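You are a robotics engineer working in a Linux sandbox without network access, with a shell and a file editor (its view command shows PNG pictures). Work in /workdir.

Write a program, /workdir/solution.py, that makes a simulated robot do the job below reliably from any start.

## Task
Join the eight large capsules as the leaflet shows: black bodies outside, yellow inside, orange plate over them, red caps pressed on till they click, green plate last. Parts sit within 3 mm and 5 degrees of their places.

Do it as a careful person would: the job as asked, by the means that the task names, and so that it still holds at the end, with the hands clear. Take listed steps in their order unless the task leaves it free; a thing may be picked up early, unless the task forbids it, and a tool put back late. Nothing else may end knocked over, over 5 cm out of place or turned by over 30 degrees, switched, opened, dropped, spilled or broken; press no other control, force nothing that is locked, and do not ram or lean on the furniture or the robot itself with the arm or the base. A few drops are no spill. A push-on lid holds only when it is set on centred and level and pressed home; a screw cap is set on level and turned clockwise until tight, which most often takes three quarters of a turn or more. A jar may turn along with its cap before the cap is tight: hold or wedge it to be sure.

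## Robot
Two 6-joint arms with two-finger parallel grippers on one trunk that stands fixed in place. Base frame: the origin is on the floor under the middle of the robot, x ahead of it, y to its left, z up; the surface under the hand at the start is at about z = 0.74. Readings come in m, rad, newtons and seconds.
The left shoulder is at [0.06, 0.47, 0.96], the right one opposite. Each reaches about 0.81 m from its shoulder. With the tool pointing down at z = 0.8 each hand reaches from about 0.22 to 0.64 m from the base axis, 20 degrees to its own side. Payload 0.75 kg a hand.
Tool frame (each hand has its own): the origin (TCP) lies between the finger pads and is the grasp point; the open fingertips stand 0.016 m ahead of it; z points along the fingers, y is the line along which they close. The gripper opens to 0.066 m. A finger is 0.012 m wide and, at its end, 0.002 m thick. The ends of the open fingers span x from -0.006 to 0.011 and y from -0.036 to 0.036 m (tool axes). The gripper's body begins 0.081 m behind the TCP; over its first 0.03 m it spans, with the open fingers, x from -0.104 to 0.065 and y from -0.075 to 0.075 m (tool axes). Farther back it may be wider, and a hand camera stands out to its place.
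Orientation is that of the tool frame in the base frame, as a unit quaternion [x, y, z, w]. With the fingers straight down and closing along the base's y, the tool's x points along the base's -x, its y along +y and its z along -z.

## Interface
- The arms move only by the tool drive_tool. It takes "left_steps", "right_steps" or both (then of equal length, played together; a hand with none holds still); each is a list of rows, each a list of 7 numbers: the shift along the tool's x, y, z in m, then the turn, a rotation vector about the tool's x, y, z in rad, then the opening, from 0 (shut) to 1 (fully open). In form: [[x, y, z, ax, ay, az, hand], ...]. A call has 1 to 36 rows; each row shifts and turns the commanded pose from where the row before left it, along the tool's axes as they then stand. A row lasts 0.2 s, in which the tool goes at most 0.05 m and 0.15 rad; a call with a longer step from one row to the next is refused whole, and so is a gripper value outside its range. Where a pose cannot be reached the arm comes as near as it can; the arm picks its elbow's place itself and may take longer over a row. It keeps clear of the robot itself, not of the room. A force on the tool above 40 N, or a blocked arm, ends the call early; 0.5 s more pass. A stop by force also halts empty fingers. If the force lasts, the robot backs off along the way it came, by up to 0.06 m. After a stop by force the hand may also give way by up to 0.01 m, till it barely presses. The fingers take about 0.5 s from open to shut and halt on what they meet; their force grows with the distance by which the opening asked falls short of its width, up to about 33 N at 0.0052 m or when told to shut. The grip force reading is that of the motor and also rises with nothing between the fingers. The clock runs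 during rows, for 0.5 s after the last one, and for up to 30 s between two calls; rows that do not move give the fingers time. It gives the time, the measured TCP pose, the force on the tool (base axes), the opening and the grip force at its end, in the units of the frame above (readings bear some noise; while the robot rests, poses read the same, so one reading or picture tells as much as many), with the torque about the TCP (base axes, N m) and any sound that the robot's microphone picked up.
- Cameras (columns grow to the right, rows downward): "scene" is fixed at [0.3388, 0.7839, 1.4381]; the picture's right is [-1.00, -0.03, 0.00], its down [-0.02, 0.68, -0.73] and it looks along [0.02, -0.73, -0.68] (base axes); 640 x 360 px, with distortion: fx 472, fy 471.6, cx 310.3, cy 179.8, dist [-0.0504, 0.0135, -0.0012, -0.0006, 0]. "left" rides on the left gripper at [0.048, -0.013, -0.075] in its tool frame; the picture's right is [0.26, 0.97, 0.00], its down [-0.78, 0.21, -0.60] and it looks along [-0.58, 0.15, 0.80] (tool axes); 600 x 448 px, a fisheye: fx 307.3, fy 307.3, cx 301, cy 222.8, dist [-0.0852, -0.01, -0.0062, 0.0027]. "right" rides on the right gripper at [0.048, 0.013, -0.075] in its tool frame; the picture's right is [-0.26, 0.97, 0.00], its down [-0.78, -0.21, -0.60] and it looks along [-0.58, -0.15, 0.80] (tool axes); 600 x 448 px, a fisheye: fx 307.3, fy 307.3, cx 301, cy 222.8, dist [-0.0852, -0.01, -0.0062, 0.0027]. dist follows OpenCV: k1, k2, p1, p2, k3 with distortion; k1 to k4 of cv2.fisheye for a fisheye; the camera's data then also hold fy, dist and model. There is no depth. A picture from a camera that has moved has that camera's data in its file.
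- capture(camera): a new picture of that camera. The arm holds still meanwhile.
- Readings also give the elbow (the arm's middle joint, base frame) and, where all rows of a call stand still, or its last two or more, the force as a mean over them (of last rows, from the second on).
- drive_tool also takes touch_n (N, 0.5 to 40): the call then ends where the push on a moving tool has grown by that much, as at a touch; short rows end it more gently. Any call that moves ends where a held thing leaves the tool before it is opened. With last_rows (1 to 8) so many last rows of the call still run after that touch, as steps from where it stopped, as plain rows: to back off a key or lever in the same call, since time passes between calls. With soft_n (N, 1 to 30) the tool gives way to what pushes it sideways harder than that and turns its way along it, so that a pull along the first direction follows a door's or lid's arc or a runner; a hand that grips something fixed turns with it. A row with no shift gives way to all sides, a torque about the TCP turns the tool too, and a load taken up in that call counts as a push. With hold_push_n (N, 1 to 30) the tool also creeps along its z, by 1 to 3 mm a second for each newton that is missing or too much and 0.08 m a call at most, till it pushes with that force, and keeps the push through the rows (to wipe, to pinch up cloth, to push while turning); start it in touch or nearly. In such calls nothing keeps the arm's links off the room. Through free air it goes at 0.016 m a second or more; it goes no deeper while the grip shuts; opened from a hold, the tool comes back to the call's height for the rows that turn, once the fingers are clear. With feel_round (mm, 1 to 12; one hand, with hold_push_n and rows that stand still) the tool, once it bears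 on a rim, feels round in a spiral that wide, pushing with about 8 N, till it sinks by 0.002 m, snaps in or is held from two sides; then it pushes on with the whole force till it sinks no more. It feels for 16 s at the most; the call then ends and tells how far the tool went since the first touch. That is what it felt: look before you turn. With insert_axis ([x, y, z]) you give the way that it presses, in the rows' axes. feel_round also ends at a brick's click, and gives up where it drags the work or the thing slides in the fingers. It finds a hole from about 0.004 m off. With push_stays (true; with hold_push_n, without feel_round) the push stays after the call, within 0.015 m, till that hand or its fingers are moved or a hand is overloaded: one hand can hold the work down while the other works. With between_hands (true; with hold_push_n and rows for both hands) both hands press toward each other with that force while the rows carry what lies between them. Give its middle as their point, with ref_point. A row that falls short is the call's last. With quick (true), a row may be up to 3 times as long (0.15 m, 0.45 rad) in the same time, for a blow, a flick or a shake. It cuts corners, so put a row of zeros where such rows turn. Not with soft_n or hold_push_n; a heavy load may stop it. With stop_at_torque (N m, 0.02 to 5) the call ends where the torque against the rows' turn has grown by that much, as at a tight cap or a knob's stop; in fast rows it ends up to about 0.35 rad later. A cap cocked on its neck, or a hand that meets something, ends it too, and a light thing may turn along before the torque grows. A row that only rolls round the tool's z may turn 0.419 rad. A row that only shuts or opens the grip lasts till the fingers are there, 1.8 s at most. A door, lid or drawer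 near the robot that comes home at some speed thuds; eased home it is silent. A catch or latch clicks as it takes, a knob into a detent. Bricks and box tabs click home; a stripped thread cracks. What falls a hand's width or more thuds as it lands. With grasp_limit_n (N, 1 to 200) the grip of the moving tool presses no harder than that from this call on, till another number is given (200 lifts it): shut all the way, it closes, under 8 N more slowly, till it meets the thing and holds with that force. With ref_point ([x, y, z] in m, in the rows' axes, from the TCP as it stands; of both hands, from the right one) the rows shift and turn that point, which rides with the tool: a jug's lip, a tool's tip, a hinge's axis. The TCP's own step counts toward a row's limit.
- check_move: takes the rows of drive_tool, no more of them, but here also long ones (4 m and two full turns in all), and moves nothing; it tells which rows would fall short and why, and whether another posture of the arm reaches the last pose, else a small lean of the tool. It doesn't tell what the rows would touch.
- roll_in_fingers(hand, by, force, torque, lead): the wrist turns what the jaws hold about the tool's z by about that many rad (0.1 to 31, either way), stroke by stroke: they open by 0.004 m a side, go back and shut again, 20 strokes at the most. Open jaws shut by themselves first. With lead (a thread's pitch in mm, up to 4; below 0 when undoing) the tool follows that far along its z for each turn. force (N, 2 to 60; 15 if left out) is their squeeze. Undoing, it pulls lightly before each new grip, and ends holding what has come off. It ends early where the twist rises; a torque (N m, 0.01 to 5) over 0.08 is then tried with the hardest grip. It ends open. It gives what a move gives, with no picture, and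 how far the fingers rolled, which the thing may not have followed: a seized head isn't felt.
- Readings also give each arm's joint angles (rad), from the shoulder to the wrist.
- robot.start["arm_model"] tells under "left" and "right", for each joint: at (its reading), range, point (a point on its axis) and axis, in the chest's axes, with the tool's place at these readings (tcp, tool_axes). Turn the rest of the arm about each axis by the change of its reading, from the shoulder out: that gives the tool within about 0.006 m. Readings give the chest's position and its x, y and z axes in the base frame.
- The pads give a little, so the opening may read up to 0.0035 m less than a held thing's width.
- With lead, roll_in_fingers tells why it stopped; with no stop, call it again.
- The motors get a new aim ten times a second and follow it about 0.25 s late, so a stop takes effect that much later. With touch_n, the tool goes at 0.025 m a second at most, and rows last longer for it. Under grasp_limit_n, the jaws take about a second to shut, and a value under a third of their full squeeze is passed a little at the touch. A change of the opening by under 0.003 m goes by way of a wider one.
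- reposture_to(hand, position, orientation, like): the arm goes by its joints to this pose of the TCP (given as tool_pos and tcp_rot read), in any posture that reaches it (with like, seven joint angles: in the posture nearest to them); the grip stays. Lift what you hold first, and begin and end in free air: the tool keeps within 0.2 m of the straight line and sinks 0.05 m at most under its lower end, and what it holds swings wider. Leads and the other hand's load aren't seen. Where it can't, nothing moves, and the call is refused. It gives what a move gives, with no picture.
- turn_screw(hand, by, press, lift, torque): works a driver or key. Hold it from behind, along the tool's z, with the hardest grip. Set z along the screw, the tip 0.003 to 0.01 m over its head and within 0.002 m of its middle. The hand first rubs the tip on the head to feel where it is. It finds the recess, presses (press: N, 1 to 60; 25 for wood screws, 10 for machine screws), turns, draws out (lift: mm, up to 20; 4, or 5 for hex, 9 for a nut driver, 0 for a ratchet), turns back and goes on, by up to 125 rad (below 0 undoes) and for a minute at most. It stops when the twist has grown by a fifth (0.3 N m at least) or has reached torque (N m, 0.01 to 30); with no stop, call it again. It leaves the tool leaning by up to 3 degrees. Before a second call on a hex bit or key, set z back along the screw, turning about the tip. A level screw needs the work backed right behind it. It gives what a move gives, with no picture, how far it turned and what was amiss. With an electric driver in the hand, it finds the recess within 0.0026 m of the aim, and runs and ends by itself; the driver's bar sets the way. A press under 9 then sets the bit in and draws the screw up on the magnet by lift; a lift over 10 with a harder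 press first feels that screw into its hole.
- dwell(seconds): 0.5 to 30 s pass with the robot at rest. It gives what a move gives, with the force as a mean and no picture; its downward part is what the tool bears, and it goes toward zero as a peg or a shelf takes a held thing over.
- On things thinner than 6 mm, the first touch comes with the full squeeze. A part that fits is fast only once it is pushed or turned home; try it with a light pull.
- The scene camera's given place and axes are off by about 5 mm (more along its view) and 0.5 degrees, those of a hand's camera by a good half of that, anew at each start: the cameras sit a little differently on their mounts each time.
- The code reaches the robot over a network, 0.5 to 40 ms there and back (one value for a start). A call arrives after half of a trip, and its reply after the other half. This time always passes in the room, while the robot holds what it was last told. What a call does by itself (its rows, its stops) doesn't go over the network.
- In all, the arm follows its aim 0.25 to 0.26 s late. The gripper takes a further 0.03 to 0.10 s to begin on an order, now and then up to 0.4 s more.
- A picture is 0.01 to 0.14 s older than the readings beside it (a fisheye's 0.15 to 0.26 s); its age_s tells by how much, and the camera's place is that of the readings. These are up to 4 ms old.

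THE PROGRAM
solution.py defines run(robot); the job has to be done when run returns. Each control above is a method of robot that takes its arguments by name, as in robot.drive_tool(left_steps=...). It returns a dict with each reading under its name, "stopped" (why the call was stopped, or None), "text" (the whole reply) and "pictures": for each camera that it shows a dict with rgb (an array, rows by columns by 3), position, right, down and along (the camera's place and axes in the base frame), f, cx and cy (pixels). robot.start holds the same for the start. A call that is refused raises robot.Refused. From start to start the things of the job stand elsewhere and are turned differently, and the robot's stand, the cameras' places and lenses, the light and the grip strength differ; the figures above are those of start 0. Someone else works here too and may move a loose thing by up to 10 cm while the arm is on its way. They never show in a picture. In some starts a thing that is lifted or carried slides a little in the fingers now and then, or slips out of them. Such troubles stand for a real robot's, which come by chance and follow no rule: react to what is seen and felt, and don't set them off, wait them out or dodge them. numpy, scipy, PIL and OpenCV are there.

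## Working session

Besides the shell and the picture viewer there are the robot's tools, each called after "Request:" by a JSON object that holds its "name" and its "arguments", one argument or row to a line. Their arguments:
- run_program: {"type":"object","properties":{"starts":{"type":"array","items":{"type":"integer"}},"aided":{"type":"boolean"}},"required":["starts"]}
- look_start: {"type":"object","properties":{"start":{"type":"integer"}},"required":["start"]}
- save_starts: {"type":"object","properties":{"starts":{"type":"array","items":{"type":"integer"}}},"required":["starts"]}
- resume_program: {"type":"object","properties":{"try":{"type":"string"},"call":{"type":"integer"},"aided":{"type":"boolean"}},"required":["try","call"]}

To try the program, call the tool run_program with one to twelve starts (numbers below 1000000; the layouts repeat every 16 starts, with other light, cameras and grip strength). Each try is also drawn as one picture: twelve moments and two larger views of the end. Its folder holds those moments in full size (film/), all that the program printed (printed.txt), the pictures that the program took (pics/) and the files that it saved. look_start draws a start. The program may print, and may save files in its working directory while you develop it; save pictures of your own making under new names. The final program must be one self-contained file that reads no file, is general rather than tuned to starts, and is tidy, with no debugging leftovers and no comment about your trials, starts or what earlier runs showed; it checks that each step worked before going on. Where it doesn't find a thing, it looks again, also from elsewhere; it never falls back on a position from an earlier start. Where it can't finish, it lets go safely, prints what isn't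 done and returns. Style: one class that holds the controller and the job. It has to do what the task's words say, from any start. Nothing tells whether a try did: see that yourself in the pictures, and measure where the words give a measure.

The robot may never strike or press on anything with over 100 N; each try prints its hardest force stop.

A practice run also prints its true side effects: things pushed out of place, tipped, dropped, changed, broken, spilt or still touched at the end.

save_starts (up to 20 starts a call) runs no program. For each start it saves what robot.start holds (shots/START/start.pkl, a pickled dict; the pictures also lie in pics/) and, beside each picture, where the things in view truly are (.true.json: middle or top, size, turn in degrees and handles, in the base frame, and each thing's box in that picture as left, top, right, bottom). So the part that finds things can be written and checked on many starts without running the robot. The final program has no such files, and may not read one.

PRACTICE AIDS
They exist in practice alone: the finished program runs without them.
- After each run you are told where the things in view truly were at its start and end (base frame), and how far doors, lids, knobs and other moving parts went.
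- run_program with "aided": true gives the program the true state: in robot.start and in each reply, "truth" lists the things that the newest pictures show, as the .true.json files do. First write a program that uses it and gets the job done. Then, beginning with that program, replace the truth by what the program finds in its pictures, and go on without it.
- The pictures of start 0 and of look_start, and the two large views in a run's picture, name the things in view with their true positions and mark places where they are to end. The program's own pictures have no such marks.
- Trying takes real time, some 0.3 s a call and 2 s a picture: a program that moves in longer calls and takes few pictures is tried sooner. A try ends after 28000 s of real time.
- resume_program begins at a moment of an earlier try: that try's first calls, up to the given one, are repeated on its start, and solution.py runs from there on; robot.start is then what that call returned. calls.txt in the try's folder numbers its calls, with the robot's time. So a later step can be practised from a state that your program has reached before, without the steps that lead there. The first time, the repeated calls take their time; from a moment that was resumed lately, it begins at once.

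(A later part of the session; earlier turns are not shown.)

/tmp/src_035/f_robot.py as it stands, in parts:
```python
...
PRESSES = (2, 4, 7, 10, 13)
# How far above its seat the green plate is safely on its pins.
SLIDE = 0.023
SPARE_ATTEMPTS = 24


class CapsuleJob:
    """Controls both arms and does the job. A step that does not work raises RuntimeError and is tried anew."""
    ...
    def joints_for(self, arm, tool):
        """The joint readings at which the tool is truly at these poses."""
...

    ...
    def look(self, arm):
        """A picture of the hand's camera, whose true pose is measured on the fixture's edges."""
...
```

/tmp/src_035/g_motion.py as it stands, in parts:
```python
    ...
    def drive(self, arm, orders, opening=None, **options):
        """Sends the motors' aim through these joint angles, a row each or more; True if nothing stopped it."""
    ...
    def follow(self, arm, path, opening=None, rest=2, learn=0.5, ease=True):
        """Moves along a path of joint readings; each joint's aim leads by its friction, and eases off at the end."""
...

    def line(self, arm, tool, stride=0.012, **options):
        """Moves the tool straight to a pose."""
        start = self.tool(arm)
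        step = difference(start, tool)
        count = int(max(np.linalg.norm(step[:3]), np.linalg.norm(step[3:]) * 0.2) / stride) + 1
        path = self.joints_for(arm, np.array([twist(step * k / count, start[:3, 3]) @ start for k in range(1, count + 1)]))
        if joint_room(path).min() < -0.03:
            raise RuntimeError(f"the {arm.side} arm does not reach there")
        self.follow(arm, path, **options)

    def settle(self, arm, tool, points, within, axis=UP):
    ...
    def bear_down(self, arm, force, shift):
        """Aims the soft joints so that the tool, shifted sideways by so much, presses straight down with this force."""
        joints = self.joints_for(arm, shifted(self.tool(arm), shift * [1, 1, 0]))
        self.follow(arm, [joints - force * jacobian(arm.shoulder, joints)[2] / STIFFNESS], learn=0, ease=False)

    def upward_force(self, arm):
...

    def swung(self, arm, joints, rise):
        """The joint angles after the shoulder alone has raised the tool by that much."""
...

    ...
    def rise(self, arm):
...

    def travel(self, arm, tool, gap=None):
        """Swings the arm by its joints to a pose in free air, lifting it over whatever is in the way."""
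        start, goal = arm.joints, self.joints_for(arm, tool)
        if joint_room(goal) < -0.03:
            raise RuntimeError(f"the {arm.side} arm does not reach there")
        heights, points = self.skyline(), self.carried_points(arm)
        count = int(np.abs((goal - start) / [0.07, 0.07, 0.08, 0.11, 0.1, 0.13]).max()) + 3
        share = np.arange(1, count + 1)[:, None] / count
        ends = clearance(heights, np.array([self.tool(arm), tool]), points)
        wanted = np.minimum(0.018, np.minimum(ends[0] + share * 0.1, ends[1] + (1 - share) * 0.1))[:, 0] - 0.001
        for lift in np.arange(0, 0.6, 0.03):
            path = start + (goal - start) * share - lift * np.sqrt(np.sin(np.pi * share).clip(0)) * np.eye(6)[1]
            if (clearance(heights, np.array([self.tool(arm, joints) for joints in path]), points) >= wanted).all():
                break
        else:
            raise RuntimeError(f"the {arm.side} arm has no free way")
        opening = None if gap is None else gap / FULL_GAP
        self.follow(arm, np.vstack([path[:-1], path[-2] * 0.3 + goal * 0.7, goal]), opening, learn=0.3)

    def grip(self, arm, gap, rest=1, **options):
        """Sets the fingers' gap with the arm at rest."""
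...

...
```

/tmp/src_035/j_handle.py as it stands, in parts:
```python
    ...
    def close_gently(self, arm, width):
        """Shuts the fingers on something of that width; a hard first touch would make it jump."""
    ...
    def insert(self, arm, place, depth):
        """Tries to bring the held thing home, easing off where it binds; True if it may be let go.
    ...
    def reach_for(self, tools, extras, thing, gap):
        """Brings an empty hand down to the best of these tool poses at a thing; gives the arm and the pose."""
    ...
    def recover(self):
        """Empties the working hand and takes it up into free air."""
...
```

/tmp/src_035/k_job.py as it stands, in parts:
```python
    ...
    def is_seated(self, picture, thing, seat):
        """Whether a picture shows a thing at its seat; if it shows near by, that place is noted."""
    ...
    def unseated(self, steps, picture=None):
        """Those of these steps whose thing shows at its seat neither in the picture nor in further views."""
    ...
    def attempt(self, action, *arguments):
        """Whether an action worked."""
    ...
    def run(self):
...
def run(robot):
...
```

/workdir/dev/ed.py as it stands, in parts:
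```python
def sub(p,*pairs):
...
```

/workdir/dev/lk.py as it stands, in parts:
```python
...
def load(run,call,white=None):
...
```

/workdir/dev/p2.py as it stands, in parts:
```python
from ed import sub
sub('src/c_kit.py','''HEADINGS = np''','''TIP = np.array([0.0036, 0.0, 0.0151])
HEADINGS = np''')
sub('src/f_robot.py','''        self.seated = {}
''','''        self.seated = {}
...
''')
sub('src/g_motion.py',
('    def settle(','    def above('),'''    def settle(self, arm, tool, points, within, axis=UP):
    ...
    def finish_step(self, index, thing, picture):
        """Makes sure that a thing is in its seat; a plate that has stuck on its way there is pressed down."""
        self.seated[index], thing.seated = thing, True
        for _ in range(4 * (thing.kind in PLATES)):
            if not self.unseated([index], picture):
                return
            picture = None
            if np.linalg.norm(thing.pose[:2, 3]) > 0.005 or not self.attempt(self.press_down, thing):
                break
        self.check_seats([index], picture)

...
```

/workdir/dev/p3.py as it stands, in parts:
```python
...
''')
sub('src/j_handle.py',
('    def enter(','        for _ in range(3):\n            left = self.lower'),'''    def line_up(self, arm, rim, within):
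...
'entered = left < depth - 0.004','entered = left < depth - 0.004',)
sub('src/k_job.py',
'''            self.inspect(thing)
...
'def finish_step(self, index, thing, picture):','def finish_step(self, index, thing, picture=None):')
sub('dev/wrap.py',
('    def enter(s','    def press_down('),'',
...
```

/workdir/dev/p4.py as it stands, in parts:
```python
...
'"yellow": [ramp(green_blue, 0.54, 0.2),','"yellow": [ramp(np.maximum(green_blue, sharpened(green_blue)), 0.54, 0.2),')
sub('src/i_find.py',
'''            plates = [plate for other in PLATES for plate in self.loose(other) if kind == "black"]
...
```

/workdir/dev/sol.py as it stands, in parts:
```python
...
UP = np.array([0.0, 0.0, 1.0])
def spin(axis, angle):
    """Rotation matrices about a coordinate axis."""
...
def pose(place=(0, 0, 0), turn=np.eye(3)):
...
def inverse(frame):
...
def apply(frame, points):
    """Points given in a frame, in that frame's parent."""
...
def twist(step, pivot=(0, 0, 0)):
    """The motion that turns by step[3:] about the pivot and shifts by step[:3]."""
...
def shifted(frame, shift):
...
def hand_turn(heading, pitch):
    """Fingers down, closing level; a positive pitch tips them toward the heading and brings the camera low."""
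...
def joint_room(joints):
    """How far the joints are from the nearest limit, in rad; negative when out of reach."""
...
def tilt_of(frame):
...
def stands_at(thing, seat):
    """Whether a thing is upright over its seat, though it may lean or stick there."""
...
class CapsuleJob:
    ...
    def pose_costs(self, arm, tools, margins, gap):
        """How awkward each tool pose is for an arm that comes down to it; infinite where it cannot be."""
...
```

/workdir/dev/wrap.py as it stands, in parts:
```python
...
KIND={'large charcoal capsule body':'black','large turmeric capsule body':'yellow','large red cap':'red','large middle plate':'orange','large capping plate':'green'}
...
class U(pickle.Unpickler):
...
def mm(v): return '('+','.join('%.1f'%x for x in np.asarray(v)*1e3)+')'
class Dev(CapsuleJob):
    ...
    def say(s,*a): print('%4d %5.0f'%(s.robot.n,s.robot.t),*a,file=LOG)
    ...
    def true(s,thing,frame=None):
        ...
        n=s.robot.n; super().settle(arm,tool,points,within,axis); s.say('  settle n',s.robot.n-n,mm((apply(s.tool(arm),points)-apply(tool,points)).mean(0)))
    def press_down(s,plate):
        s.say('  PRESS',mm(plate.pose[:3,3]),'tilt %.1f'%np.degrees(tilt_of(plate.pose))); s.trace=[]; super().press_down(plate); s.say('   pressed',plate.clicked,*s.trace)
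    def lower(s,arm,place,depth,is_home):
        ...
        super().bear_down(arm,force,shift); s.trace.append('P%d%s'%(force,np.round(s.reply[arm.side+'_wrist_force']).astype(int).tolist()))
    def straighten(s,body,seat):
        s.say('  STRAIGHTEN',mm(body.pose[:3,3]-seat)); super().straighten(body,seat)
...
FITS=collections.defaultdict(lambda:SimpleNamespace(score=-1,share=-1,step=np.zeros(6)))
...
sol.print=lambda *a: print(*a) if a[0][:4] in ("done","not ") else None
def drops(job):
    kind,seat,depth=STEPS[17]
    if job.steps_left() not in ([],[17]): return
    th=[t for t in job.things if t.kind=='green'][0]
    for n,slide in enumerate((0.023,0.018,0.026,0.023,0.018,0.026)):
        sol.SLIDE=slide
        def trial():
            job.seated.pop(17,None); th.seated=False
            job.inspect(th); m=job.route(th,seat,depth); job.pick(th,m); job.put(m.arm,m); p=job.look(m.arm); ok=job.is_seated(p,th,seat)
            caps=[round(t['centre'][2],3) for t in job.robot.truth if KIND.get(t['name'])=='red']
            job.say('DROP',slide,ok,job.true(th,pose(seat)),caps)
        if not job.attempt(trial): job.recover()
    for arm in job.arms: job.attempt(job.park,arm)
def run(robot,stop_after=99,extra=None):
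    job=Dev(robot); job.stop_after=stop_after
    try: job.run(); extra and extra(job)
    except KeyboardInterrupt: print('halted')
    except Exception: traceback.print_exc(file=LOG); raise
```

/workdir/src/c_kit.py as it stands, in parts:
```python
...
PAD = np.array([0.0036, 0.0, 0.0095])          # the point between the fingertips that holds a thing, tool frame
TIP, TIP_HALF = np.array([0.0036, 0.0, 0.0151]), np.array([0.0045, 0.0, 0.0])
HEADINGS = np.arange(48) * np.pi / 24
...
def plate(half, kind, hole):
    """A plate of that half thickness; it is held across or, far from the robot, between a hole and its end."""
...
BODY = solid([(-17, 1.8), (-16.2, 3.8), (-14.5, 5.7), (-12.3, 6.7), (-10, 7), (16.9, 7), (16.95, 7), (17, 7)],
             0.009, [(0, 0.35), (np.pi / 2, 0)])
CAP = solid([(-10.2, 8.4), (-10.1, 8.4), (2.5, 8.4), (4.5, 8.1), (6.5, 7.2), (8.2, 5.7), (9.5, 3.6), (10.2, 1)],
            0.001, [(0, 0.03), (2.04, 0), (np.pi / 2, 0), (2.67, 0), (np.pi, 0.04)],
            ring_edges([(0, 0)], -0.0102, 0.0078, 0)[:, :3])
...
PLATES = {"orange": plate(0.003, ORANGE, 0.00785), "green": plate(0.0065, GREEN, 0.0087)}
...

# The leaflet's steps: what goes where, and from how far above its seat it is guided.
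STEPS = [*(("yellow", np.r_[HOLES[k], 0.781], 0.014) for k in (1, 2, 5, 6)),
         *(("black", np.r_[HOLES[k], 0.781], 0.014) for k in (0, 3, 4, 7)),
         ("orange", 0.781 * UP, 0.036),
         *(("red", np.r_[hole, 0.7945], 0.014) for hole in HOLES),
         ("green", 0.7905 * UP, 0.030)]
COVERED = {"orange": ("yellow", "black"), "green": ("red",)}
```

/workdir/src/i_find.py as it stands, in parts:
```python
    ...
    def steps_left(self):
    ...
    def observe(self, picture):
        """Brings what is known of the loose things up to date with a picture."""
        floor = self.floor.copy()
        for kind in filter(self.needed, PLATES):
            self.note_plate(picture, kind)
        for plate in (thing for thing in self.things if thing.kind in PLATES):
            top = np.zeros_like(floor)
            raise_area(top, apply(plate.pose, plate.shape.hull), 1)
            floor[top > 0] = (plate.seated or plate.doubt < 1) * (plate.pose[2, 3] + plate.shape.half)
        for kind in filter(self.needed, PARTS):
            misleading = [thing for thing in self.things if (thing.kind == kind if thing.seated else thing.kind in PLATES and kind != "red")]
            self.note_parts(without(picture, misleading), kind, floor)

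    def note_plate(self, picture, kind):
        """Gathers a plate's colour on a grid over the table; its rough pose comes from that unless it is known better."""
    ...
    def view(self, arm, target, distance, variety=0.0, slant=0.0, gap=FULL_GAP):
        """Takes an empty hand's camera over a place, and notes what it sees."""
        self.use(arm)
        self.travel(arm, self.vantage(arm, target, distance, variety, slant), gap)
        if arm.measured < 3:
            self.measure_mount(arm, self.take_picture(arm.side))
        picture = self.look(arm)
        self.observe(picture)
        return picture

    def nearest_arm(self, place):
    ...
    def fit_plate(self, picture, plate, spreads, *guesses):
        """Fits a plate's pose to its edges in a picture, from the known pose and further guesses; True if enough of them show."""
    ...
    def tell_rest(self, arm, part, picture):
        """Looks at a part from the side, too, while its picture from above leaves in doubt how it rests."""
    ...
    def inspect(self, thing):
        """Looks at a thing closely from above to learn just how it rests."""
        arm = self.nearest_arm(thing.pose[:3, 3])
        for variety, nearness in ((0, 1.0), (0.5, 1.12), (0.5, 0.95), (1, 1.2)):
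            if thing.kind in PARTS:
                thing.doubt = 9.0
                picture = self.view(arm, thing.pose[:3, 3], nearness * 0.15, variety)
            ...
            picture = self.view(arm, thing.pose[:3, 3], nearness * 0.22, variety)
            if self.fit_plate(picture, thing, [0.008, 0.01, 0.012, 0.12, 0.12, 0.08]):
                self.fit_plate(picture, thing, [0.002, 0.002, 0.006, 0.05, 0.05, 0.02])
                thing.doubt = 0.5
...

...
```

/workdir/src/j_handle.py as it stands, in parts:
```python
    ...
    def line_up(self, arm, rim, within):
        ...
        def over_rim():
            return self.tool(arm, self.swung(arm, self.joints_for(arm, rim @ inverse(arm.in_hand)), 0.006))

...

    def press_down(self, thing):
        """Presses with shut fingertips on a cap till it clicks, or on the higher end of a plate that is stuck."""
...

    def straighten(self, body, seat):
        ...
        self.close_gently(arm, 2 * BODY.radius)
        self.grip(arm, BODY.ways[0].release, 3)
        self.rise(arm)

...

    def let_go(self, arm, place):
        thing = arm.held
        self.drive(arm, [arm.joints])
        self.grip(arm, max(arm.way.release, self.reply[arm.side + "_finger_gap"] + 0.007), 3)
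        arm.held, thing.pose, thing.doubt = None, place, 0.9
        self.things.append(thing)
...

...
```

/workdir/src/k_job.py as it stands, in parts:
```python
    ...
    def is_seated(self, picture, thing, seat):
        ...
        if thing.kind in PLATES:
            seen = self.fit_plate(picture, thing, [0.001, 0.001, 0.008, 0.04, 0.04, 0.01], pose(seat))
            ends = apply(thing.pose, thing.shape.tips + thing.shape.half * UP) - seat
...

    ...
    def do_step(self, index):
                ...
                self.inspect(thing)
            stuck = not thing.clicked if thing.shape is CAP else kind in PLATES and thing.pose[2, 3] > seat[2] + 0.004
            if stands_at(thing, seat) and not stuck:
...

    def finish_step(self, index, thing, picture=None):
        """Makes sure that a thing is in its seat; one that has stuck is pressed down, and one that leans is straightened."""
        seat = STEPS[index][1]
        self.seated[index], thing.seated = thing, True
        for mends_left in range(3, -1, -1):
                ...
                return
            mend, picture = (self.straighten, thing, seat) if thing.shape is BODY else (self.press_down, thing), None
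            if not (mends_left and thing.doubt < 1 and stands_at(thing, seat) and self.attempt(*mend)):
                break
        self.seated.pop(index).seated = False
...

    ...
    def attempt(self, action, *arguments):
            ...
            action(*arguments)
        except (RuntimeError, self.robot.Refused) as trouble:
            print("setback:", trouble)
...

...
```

View /workdir/v/a.png

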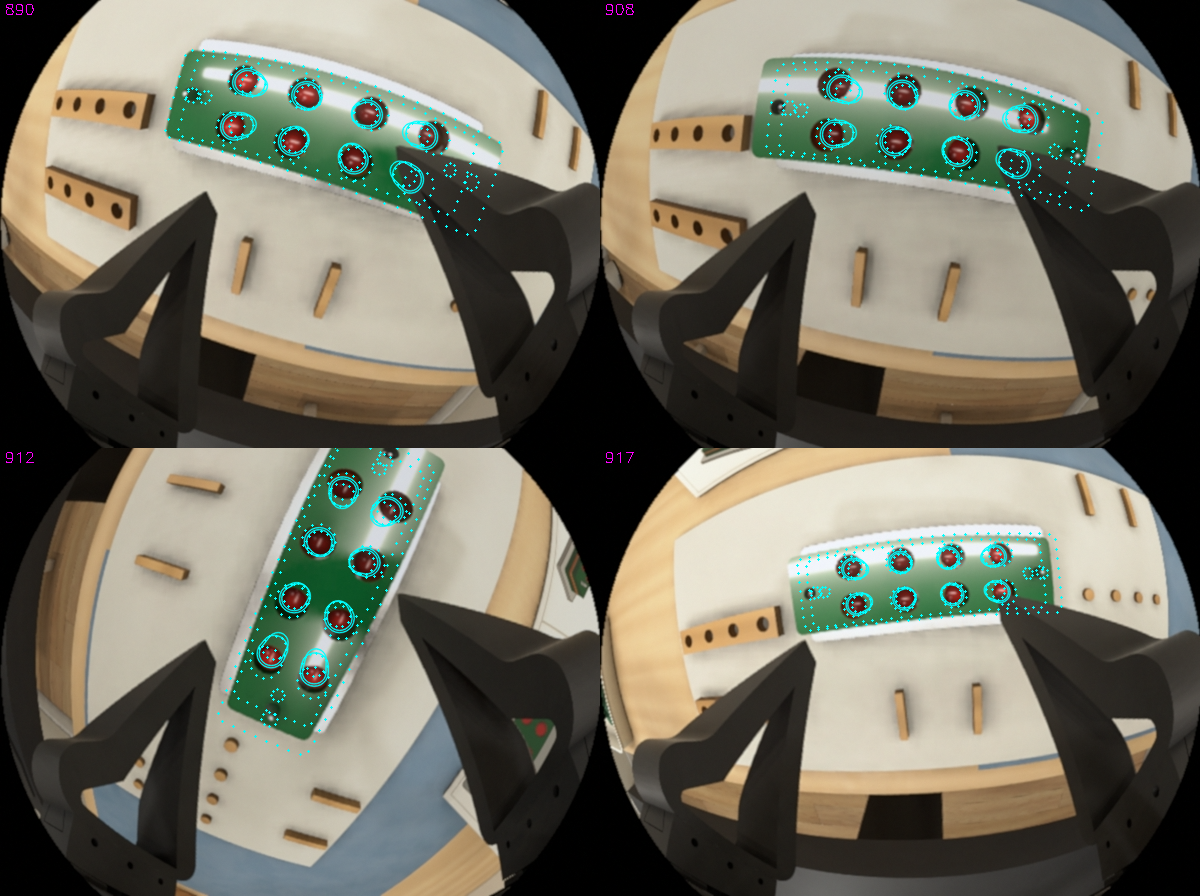

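```bash
cd /workdir; python - <<'E'
import sys; sys.path.insert(0,'dev')
from ed import sub
sub('src/g_motion.py','''    def line(self, arm, tool, stride=0.012, **options):''','''    def reachable(self, arm, tools):
        """The joint readings for tool poses that have to be in reach."""
        joints = self.joints_for(arm, tools)
        if joint_room(joints).min() < -0.03:
            raise RuntimeError(f"the {arm.side} arm does not reach there")
        return joints

    def line(self, arm, tool, stride=0.012, **options):''',
'''        path = self.joints_for(arm, np.array([twist(step * k / count, start[:3, 3]) @ start for k in range(1, count + 1)]))
        if joint_room(path).min() < -0.03:
            raise RuntimeError(f"the {arm.side} arm does not reach there")
        self.follow(arm, path, **options)
''','''        tools = np.array([twist(step * k / count, start[:3, 3]) @ start for k in range(1, count + 1)])
        self.follow(arm, self.reachable(arm, tools), **options)
''','joints = self.joints_for(arm, shifted(self.tool(arm), shift','joints = self.reachable(arm, shifted(self.tool(arm), shift',
'''        start, goal = arm.joints, self.joints_for(arm, tool)
        if joint_room(goal) < -0.03:
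            raise RuntimeError(f"the {arm.side} arm does not reach there")
''','''        start, goal = arm.joints, self.reachable(arm, tool)
''')
sub('src/j_handle.py','self.swung(arm, self.joints_for(arm, rim','self.swung(arm, self.reachable(arm, rim',
('    def press_down(self, thing):','    def straighten'),'''    def press_down(self, cap, seat):
        """Presses on a cap with shut fingertips till it clicks."""
        turns, clicks = hand_turn(HEADINGS[:, None], np.linspace(-0.7, -0.1, 7)).reshape(-1, 3, 3), self.clicks
        arm, tool = self.reach_for(pose(apply(cap.pose, CAP.half * UP) + 0.007 * UP - turns @ (TIP - TIP_HALF), turns), 0, cap, 0)
        for depth in (0.004, 0.007, 0.009, 0.011):
            if self.clicks == clicks and self.upward_force(arm) < 7:
                self.line(arm, shifted(tool, -depth * UP), learn=0, ease=False)
        for force in PRESSES[:3]:
            if self.clicks == clicks and self.upward_force(arm) < 20:
                self.bear_down(arm, force, tool[:3, 3] - self.tool(arm)[:3, 3])
        self.rise(arm)
        cap.clicked |= self.clicks > clicks

    def loosen(self, plate, seat):
        """Lifts the lower end of a plate that has stuck askew on its pins till it is level, and lets it slide again."""
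        way = plate.shape.ways[0]
        tools = (plate.pose @ pose(turn=plate.shape.spins)[:, None] @ inverse(way.grips)).reshape(-1, 4, 4)
        along = (apply(tools, PAD) - plate.pose[:3, 3]) @ plate.pose[:3, 1] * np.sign(plate.pose[2, 1])
        arm, _ = self.reach_for(tools, 100 * np.abs(along + LOW_END), plate, way.gap)
        self.close_gently(arm, way.width)
        level = pose(seat + LEVEL * UP, spin(2, np.pi * (plate.pose[0, 0] < 0)))
        self.line(arm, level @ inverse(plate.pose) @ self.tool(arm), stride=0.004, learn=0)
        self.open_hand(arm, way.release)
        self.rise(arm)

''','''        self.grip(arm, BODY.ways[0].release, 3)
''','''        self.open_hand(arm, BODY.ways[0].release)
''','''    def let_go(self, arm, place):
        thing = arm.held
        self.drive(arm, [arm.joints])
        self.grip(arm, max(arm.way.release, self.reply[arm.side + "_finger_gap"] + 0.007), 3)
''','''    def open_hand(self, arm, gap):
        """Takes the strain off the arm, and opens the fingers to at least that gap."""
        self.drive(arm, [arm.joints])
        self.grip(arm, max(gap, self.reply[arm.side + "_finger_gap"] + 0.007), 3)

    def let_go(self, arm, place):
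        thing = arm.held
        self.open_hand(arm, arm.way.release)
''')
sub('src/f_robot.py','SLIDE = 0.023\n','SLIDE = 0.023\nLEVEL, LOW_END = 0.019, 0.036\n')
sub('src/c_kit.py','COVERED = {','''# How a plate may sit on its pins, from its seat: home, or stuck askew either way.
ON_PINS = [pose(), pose(0.011 * UP, spin(0, -0.1)), pose(0.011 * UP, spin(0, 0.1))]
COVERED = {''')
sub('src/k_job.py','[0.001, 0.001, 0.008, 0.04, 0.04, 0.01], pose(seat))','[0.001, 0.001, 0.006, 0.04, 0.04, 0.01], *pose(seat) @ ON_PINS)',
'''else kind in PLATES and thing.pose[2, 3] > seat[2] + 0.004''','''else kind == "orange" and thing.pose[2, 3] > seat[2] + 0.004''',
'''one that has stuck is pressed down, and one that leans is straightened."""
        seat = STEPS[index][1]
''','''one that leans or has stuck there is mended."""
        seat = STEPS[index][1]
        mend = {"yellow": self.straighten, "black": self.straighten, "red": self.press_down, "green": self.loosen}.get(thing.kind)
''','''            mend, picture = (self.straighten, thing, seat) if thing.shape is BODY else (self.press_down, thing), None
            if not (mends_left and thing.doubt < 1 and stands_at(thing, seat) and self.attempt(*mend)):
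''','''            picture = None
            if not (mend and mends_left and thing.doubt < 1 and stands_at(thing, seat) and self.attempt(mend, thing, seat)):
''','except (RuntimeError, self.robot.Refused)','except (RuntimeError, ValueError, self.robot.Refused)')
sub('src/i_find.py','''        floor = self.floor.copy()
        for kind in filter(self.needed, PLATES):
            self.note_plate(picture, kind)
''','''        for kind in filter(self.needed, PLATES):
            self.note_plate(picture, kind)
        self.observe_parts(picture)

    def observe_parts(self, picture):
        floor = self.floor.copy()
''','''            if self.fit_plate(picture, thing, [0.008, 0.01, 0.012, 0.12, 0.12, 0.08]):
''','''            guesses = pose(SEATS[thing.kind]) @ ON_PINS if np.linalg.norm(thing.pose[:2, 3]) < 0.04 else []
            if self.fit_plate(picture, thing, [0.008, 0.01, 0.012, 0.12, 0.12, 0.08], *guesses):
''','''                self.observe(picture)
                return
''','''                return self.observe_parts(picture)
''')
sub('src/c_kit.py','''# The leaflet's steps: what''','''SEATS = {"orange": 0.781 * UP, "green": 0.7905 * UP}
# The leaflet's steps: what''','("orange", 0.781 * UP, 0.036)','("orange", SEATS["orange"], 0.036)','("green", 0.7905 * UP, 0.030)','("green", SEATS["green"], 0.030)')
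sub('dev/wrap.py','''    def press_down(s,plate):
        s.say('  PRESS',mm(plate.pose[:3,3]),'tilt %.1f'%np.degrees(tilt_of(plate.pose))); s.trace=[]; super().press_down(plate);''','''    def tell_rest(s,arm,part,picture):
        n=s.robot.n; a='%d lead %.2f'%(np.degrees(tilt_of(part.pose)),part.lead); super().tell_rest(arm,part,picture)
        if s.robot.n>n: s.say('  SIDE',a,'-> %d lead %.2f'%(np.degrees(tilt_of(part.pose)),part.lead),'calls',s.robot.n-n)
    def loosen(s,plate,seat):
        s.say('  LOOSEN',mm(plate.pose[:3,3]-seat),'tilt %.1f'%np.degrees(plate.pose[2,1])); super().loosen(plate,seat)
    def open_hand(s,arm,gap):
        if sys._getframe(1).f_code.co_name=='loosen':
            f=sys._getframe(1).f_locals; force=np.round(s.reply[arm.side+'_wrist_force']).astype(int).tolist(); s.look(arm); t=[t for t in s.robot.truth if KIND.get(t['name'])=='green']
            s.say('   held at',arm.side,force,'y %.0f'%(apply(s.tool(arm),PAD)[1]*1e3),*[(mm(x['centre']-s.O-f['seat']),x['tilt']) for x in t])
        super().open_hand(arm,gap)
    def press_down(s,plate,seat):
        s.say('  PRESS',mm(plate.pose[:3,3]),'tilt %.1f'%np.degrees(tilt_of(plate.pose))); s.trace=[]; super().press_down(plate,seat);''',
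('def drops(job):','def run('),'''def drops(job):
    kind,seat,depth=STEPS[17]
    if job.steps_left() not in ([],[17]): return
    th=[t for t in job.things if t.kind=='green'][0]; ok=not job.steps_left(); job.seated[17]=th; th.seated=True; rnd=np.random.default_rng(job.start_no)
    for n in range(12):
        sol.LEVEL=rnd.choice([.017,.021]); sol.LOW_END=rnd.choice([0,.024,.048][0 if ok else 1:])
        def trial():
            nonlocal ok
            was=ok; job.loosen(th,seat); ok=job.is_seated(job.view(job.nearest_arm(seat),seat,0.18),th,seat)
            if th.doubt>1: ok=not job.unseated([17])
            caps=[round(t['centre'][2],3) for t in job.robot.truth if KIND.get(t['name'])=='red']
            job.say('DROP',sol.LEVEL,sol.LOW_END,was,ok,job.true(th,pose(seat)),caps)
        if not job.attempt(trial): job.recover(); ok=not job.unseated([17])
        if th.doubt>1 or not stands_at(th,seat): break
    for arm in job.arms: job.attempt(job.park,arm)
''')
E
python dev/build.py; cat solution.py; cd dev; cat > /tmp/t.py <<'E'
import sys; sys.path.insert(0,'/workdir/dev')
from lk import *
d='/workdir/runs/035_start71'
st=sorted(glob.glob(d+'/state_*.pkl'),key=lambda f:int(f.split('state_')[-1].split('_')[0]))
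print(st[-4:])
job=CapsuleJob.__new__(CapsuleJob); job.__dict__.update(U(open(st[-3],'rb')).load())
th=[t for t in job.things if t.kind=='green'][0]; seat=STEPS[17][1]
for c in (881,883,886,888,890,908,910,912,914,917):
    p,l=load(d,c); th.pose=pose(seat); t=time.time(); ok=job.is_seated(p,th,seat); f=FITS['fit_plate']
    print(c,ok,th.doubt,mm(th.pose[:3,3]-seat),np.degrees(th.pose[2,:2]),'%.1fs'%(time.time()-t))
def rf(tools,extras,thing,gap):
    margins=job.margins(thing); costs=np.array([job.pose_costs(arm,tools,margins,gap)+extras for arm in job.arms]); k=costs.min(0).argmin(); print(costs.min(1),mm(apply(tools[k],PAD))); raise KeyboardInterrupt
job.reach_for=rf
try: job.loosen(th,seat)
except KeyboardInterrupt: pass
E
python /tmp/t.py
```

```text
import sys; sys.path.insert(0,'/workdir/dev'); import wrap
def run(robot): wrap.run(robot,extra=wrap.drops)
['/workdir/runs/035_start71/state_714_t1155.40.pkl', '/workdir/runs/035_start71/state_855_t1380.00.pkl', '/workdir/runs/035_start71/state_915_t1488.50.pkl', '/workdir/runs/035_start71/state_920_t1495.80.pkl']
881 False 0.9 (0.2,0.3,12.8) [ 0.1 -5.3] 0.2s
883 False 0.9 (0.4,-0.1,12.8) [-0.1 -5.3] 0.2s
886 False 0.9 (0.1,0.1,13.5) [-0.1 -5.2] 0.1s
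888 False 0.9 (-0.2,-0.5,13.8) [ 0.1 -5.5] 0.2s
890 False 0.9 (0.1,-0.3,12.8) [ 0.  -5.2] 0.1s
908 False 0.9 (0.1,-1.1,14.7) [0.2 6.3] 0.1s
910 False 0.9 (0.0,-1.2,14.9) [0.2 6.4] 0.1s
912 False 0.9 (0.5,-0.8,14.1) [0.3 6.5] 0.1s
914 False 0.9 (0.0,-1.1,14.6) [0.4 6.3] 0.1s
917 False 0.9 (0.2,-1.2,14.4) [0.1 6.2] 0.0s
[3.2 0.1] (0.2,-37.3,803.9)
```

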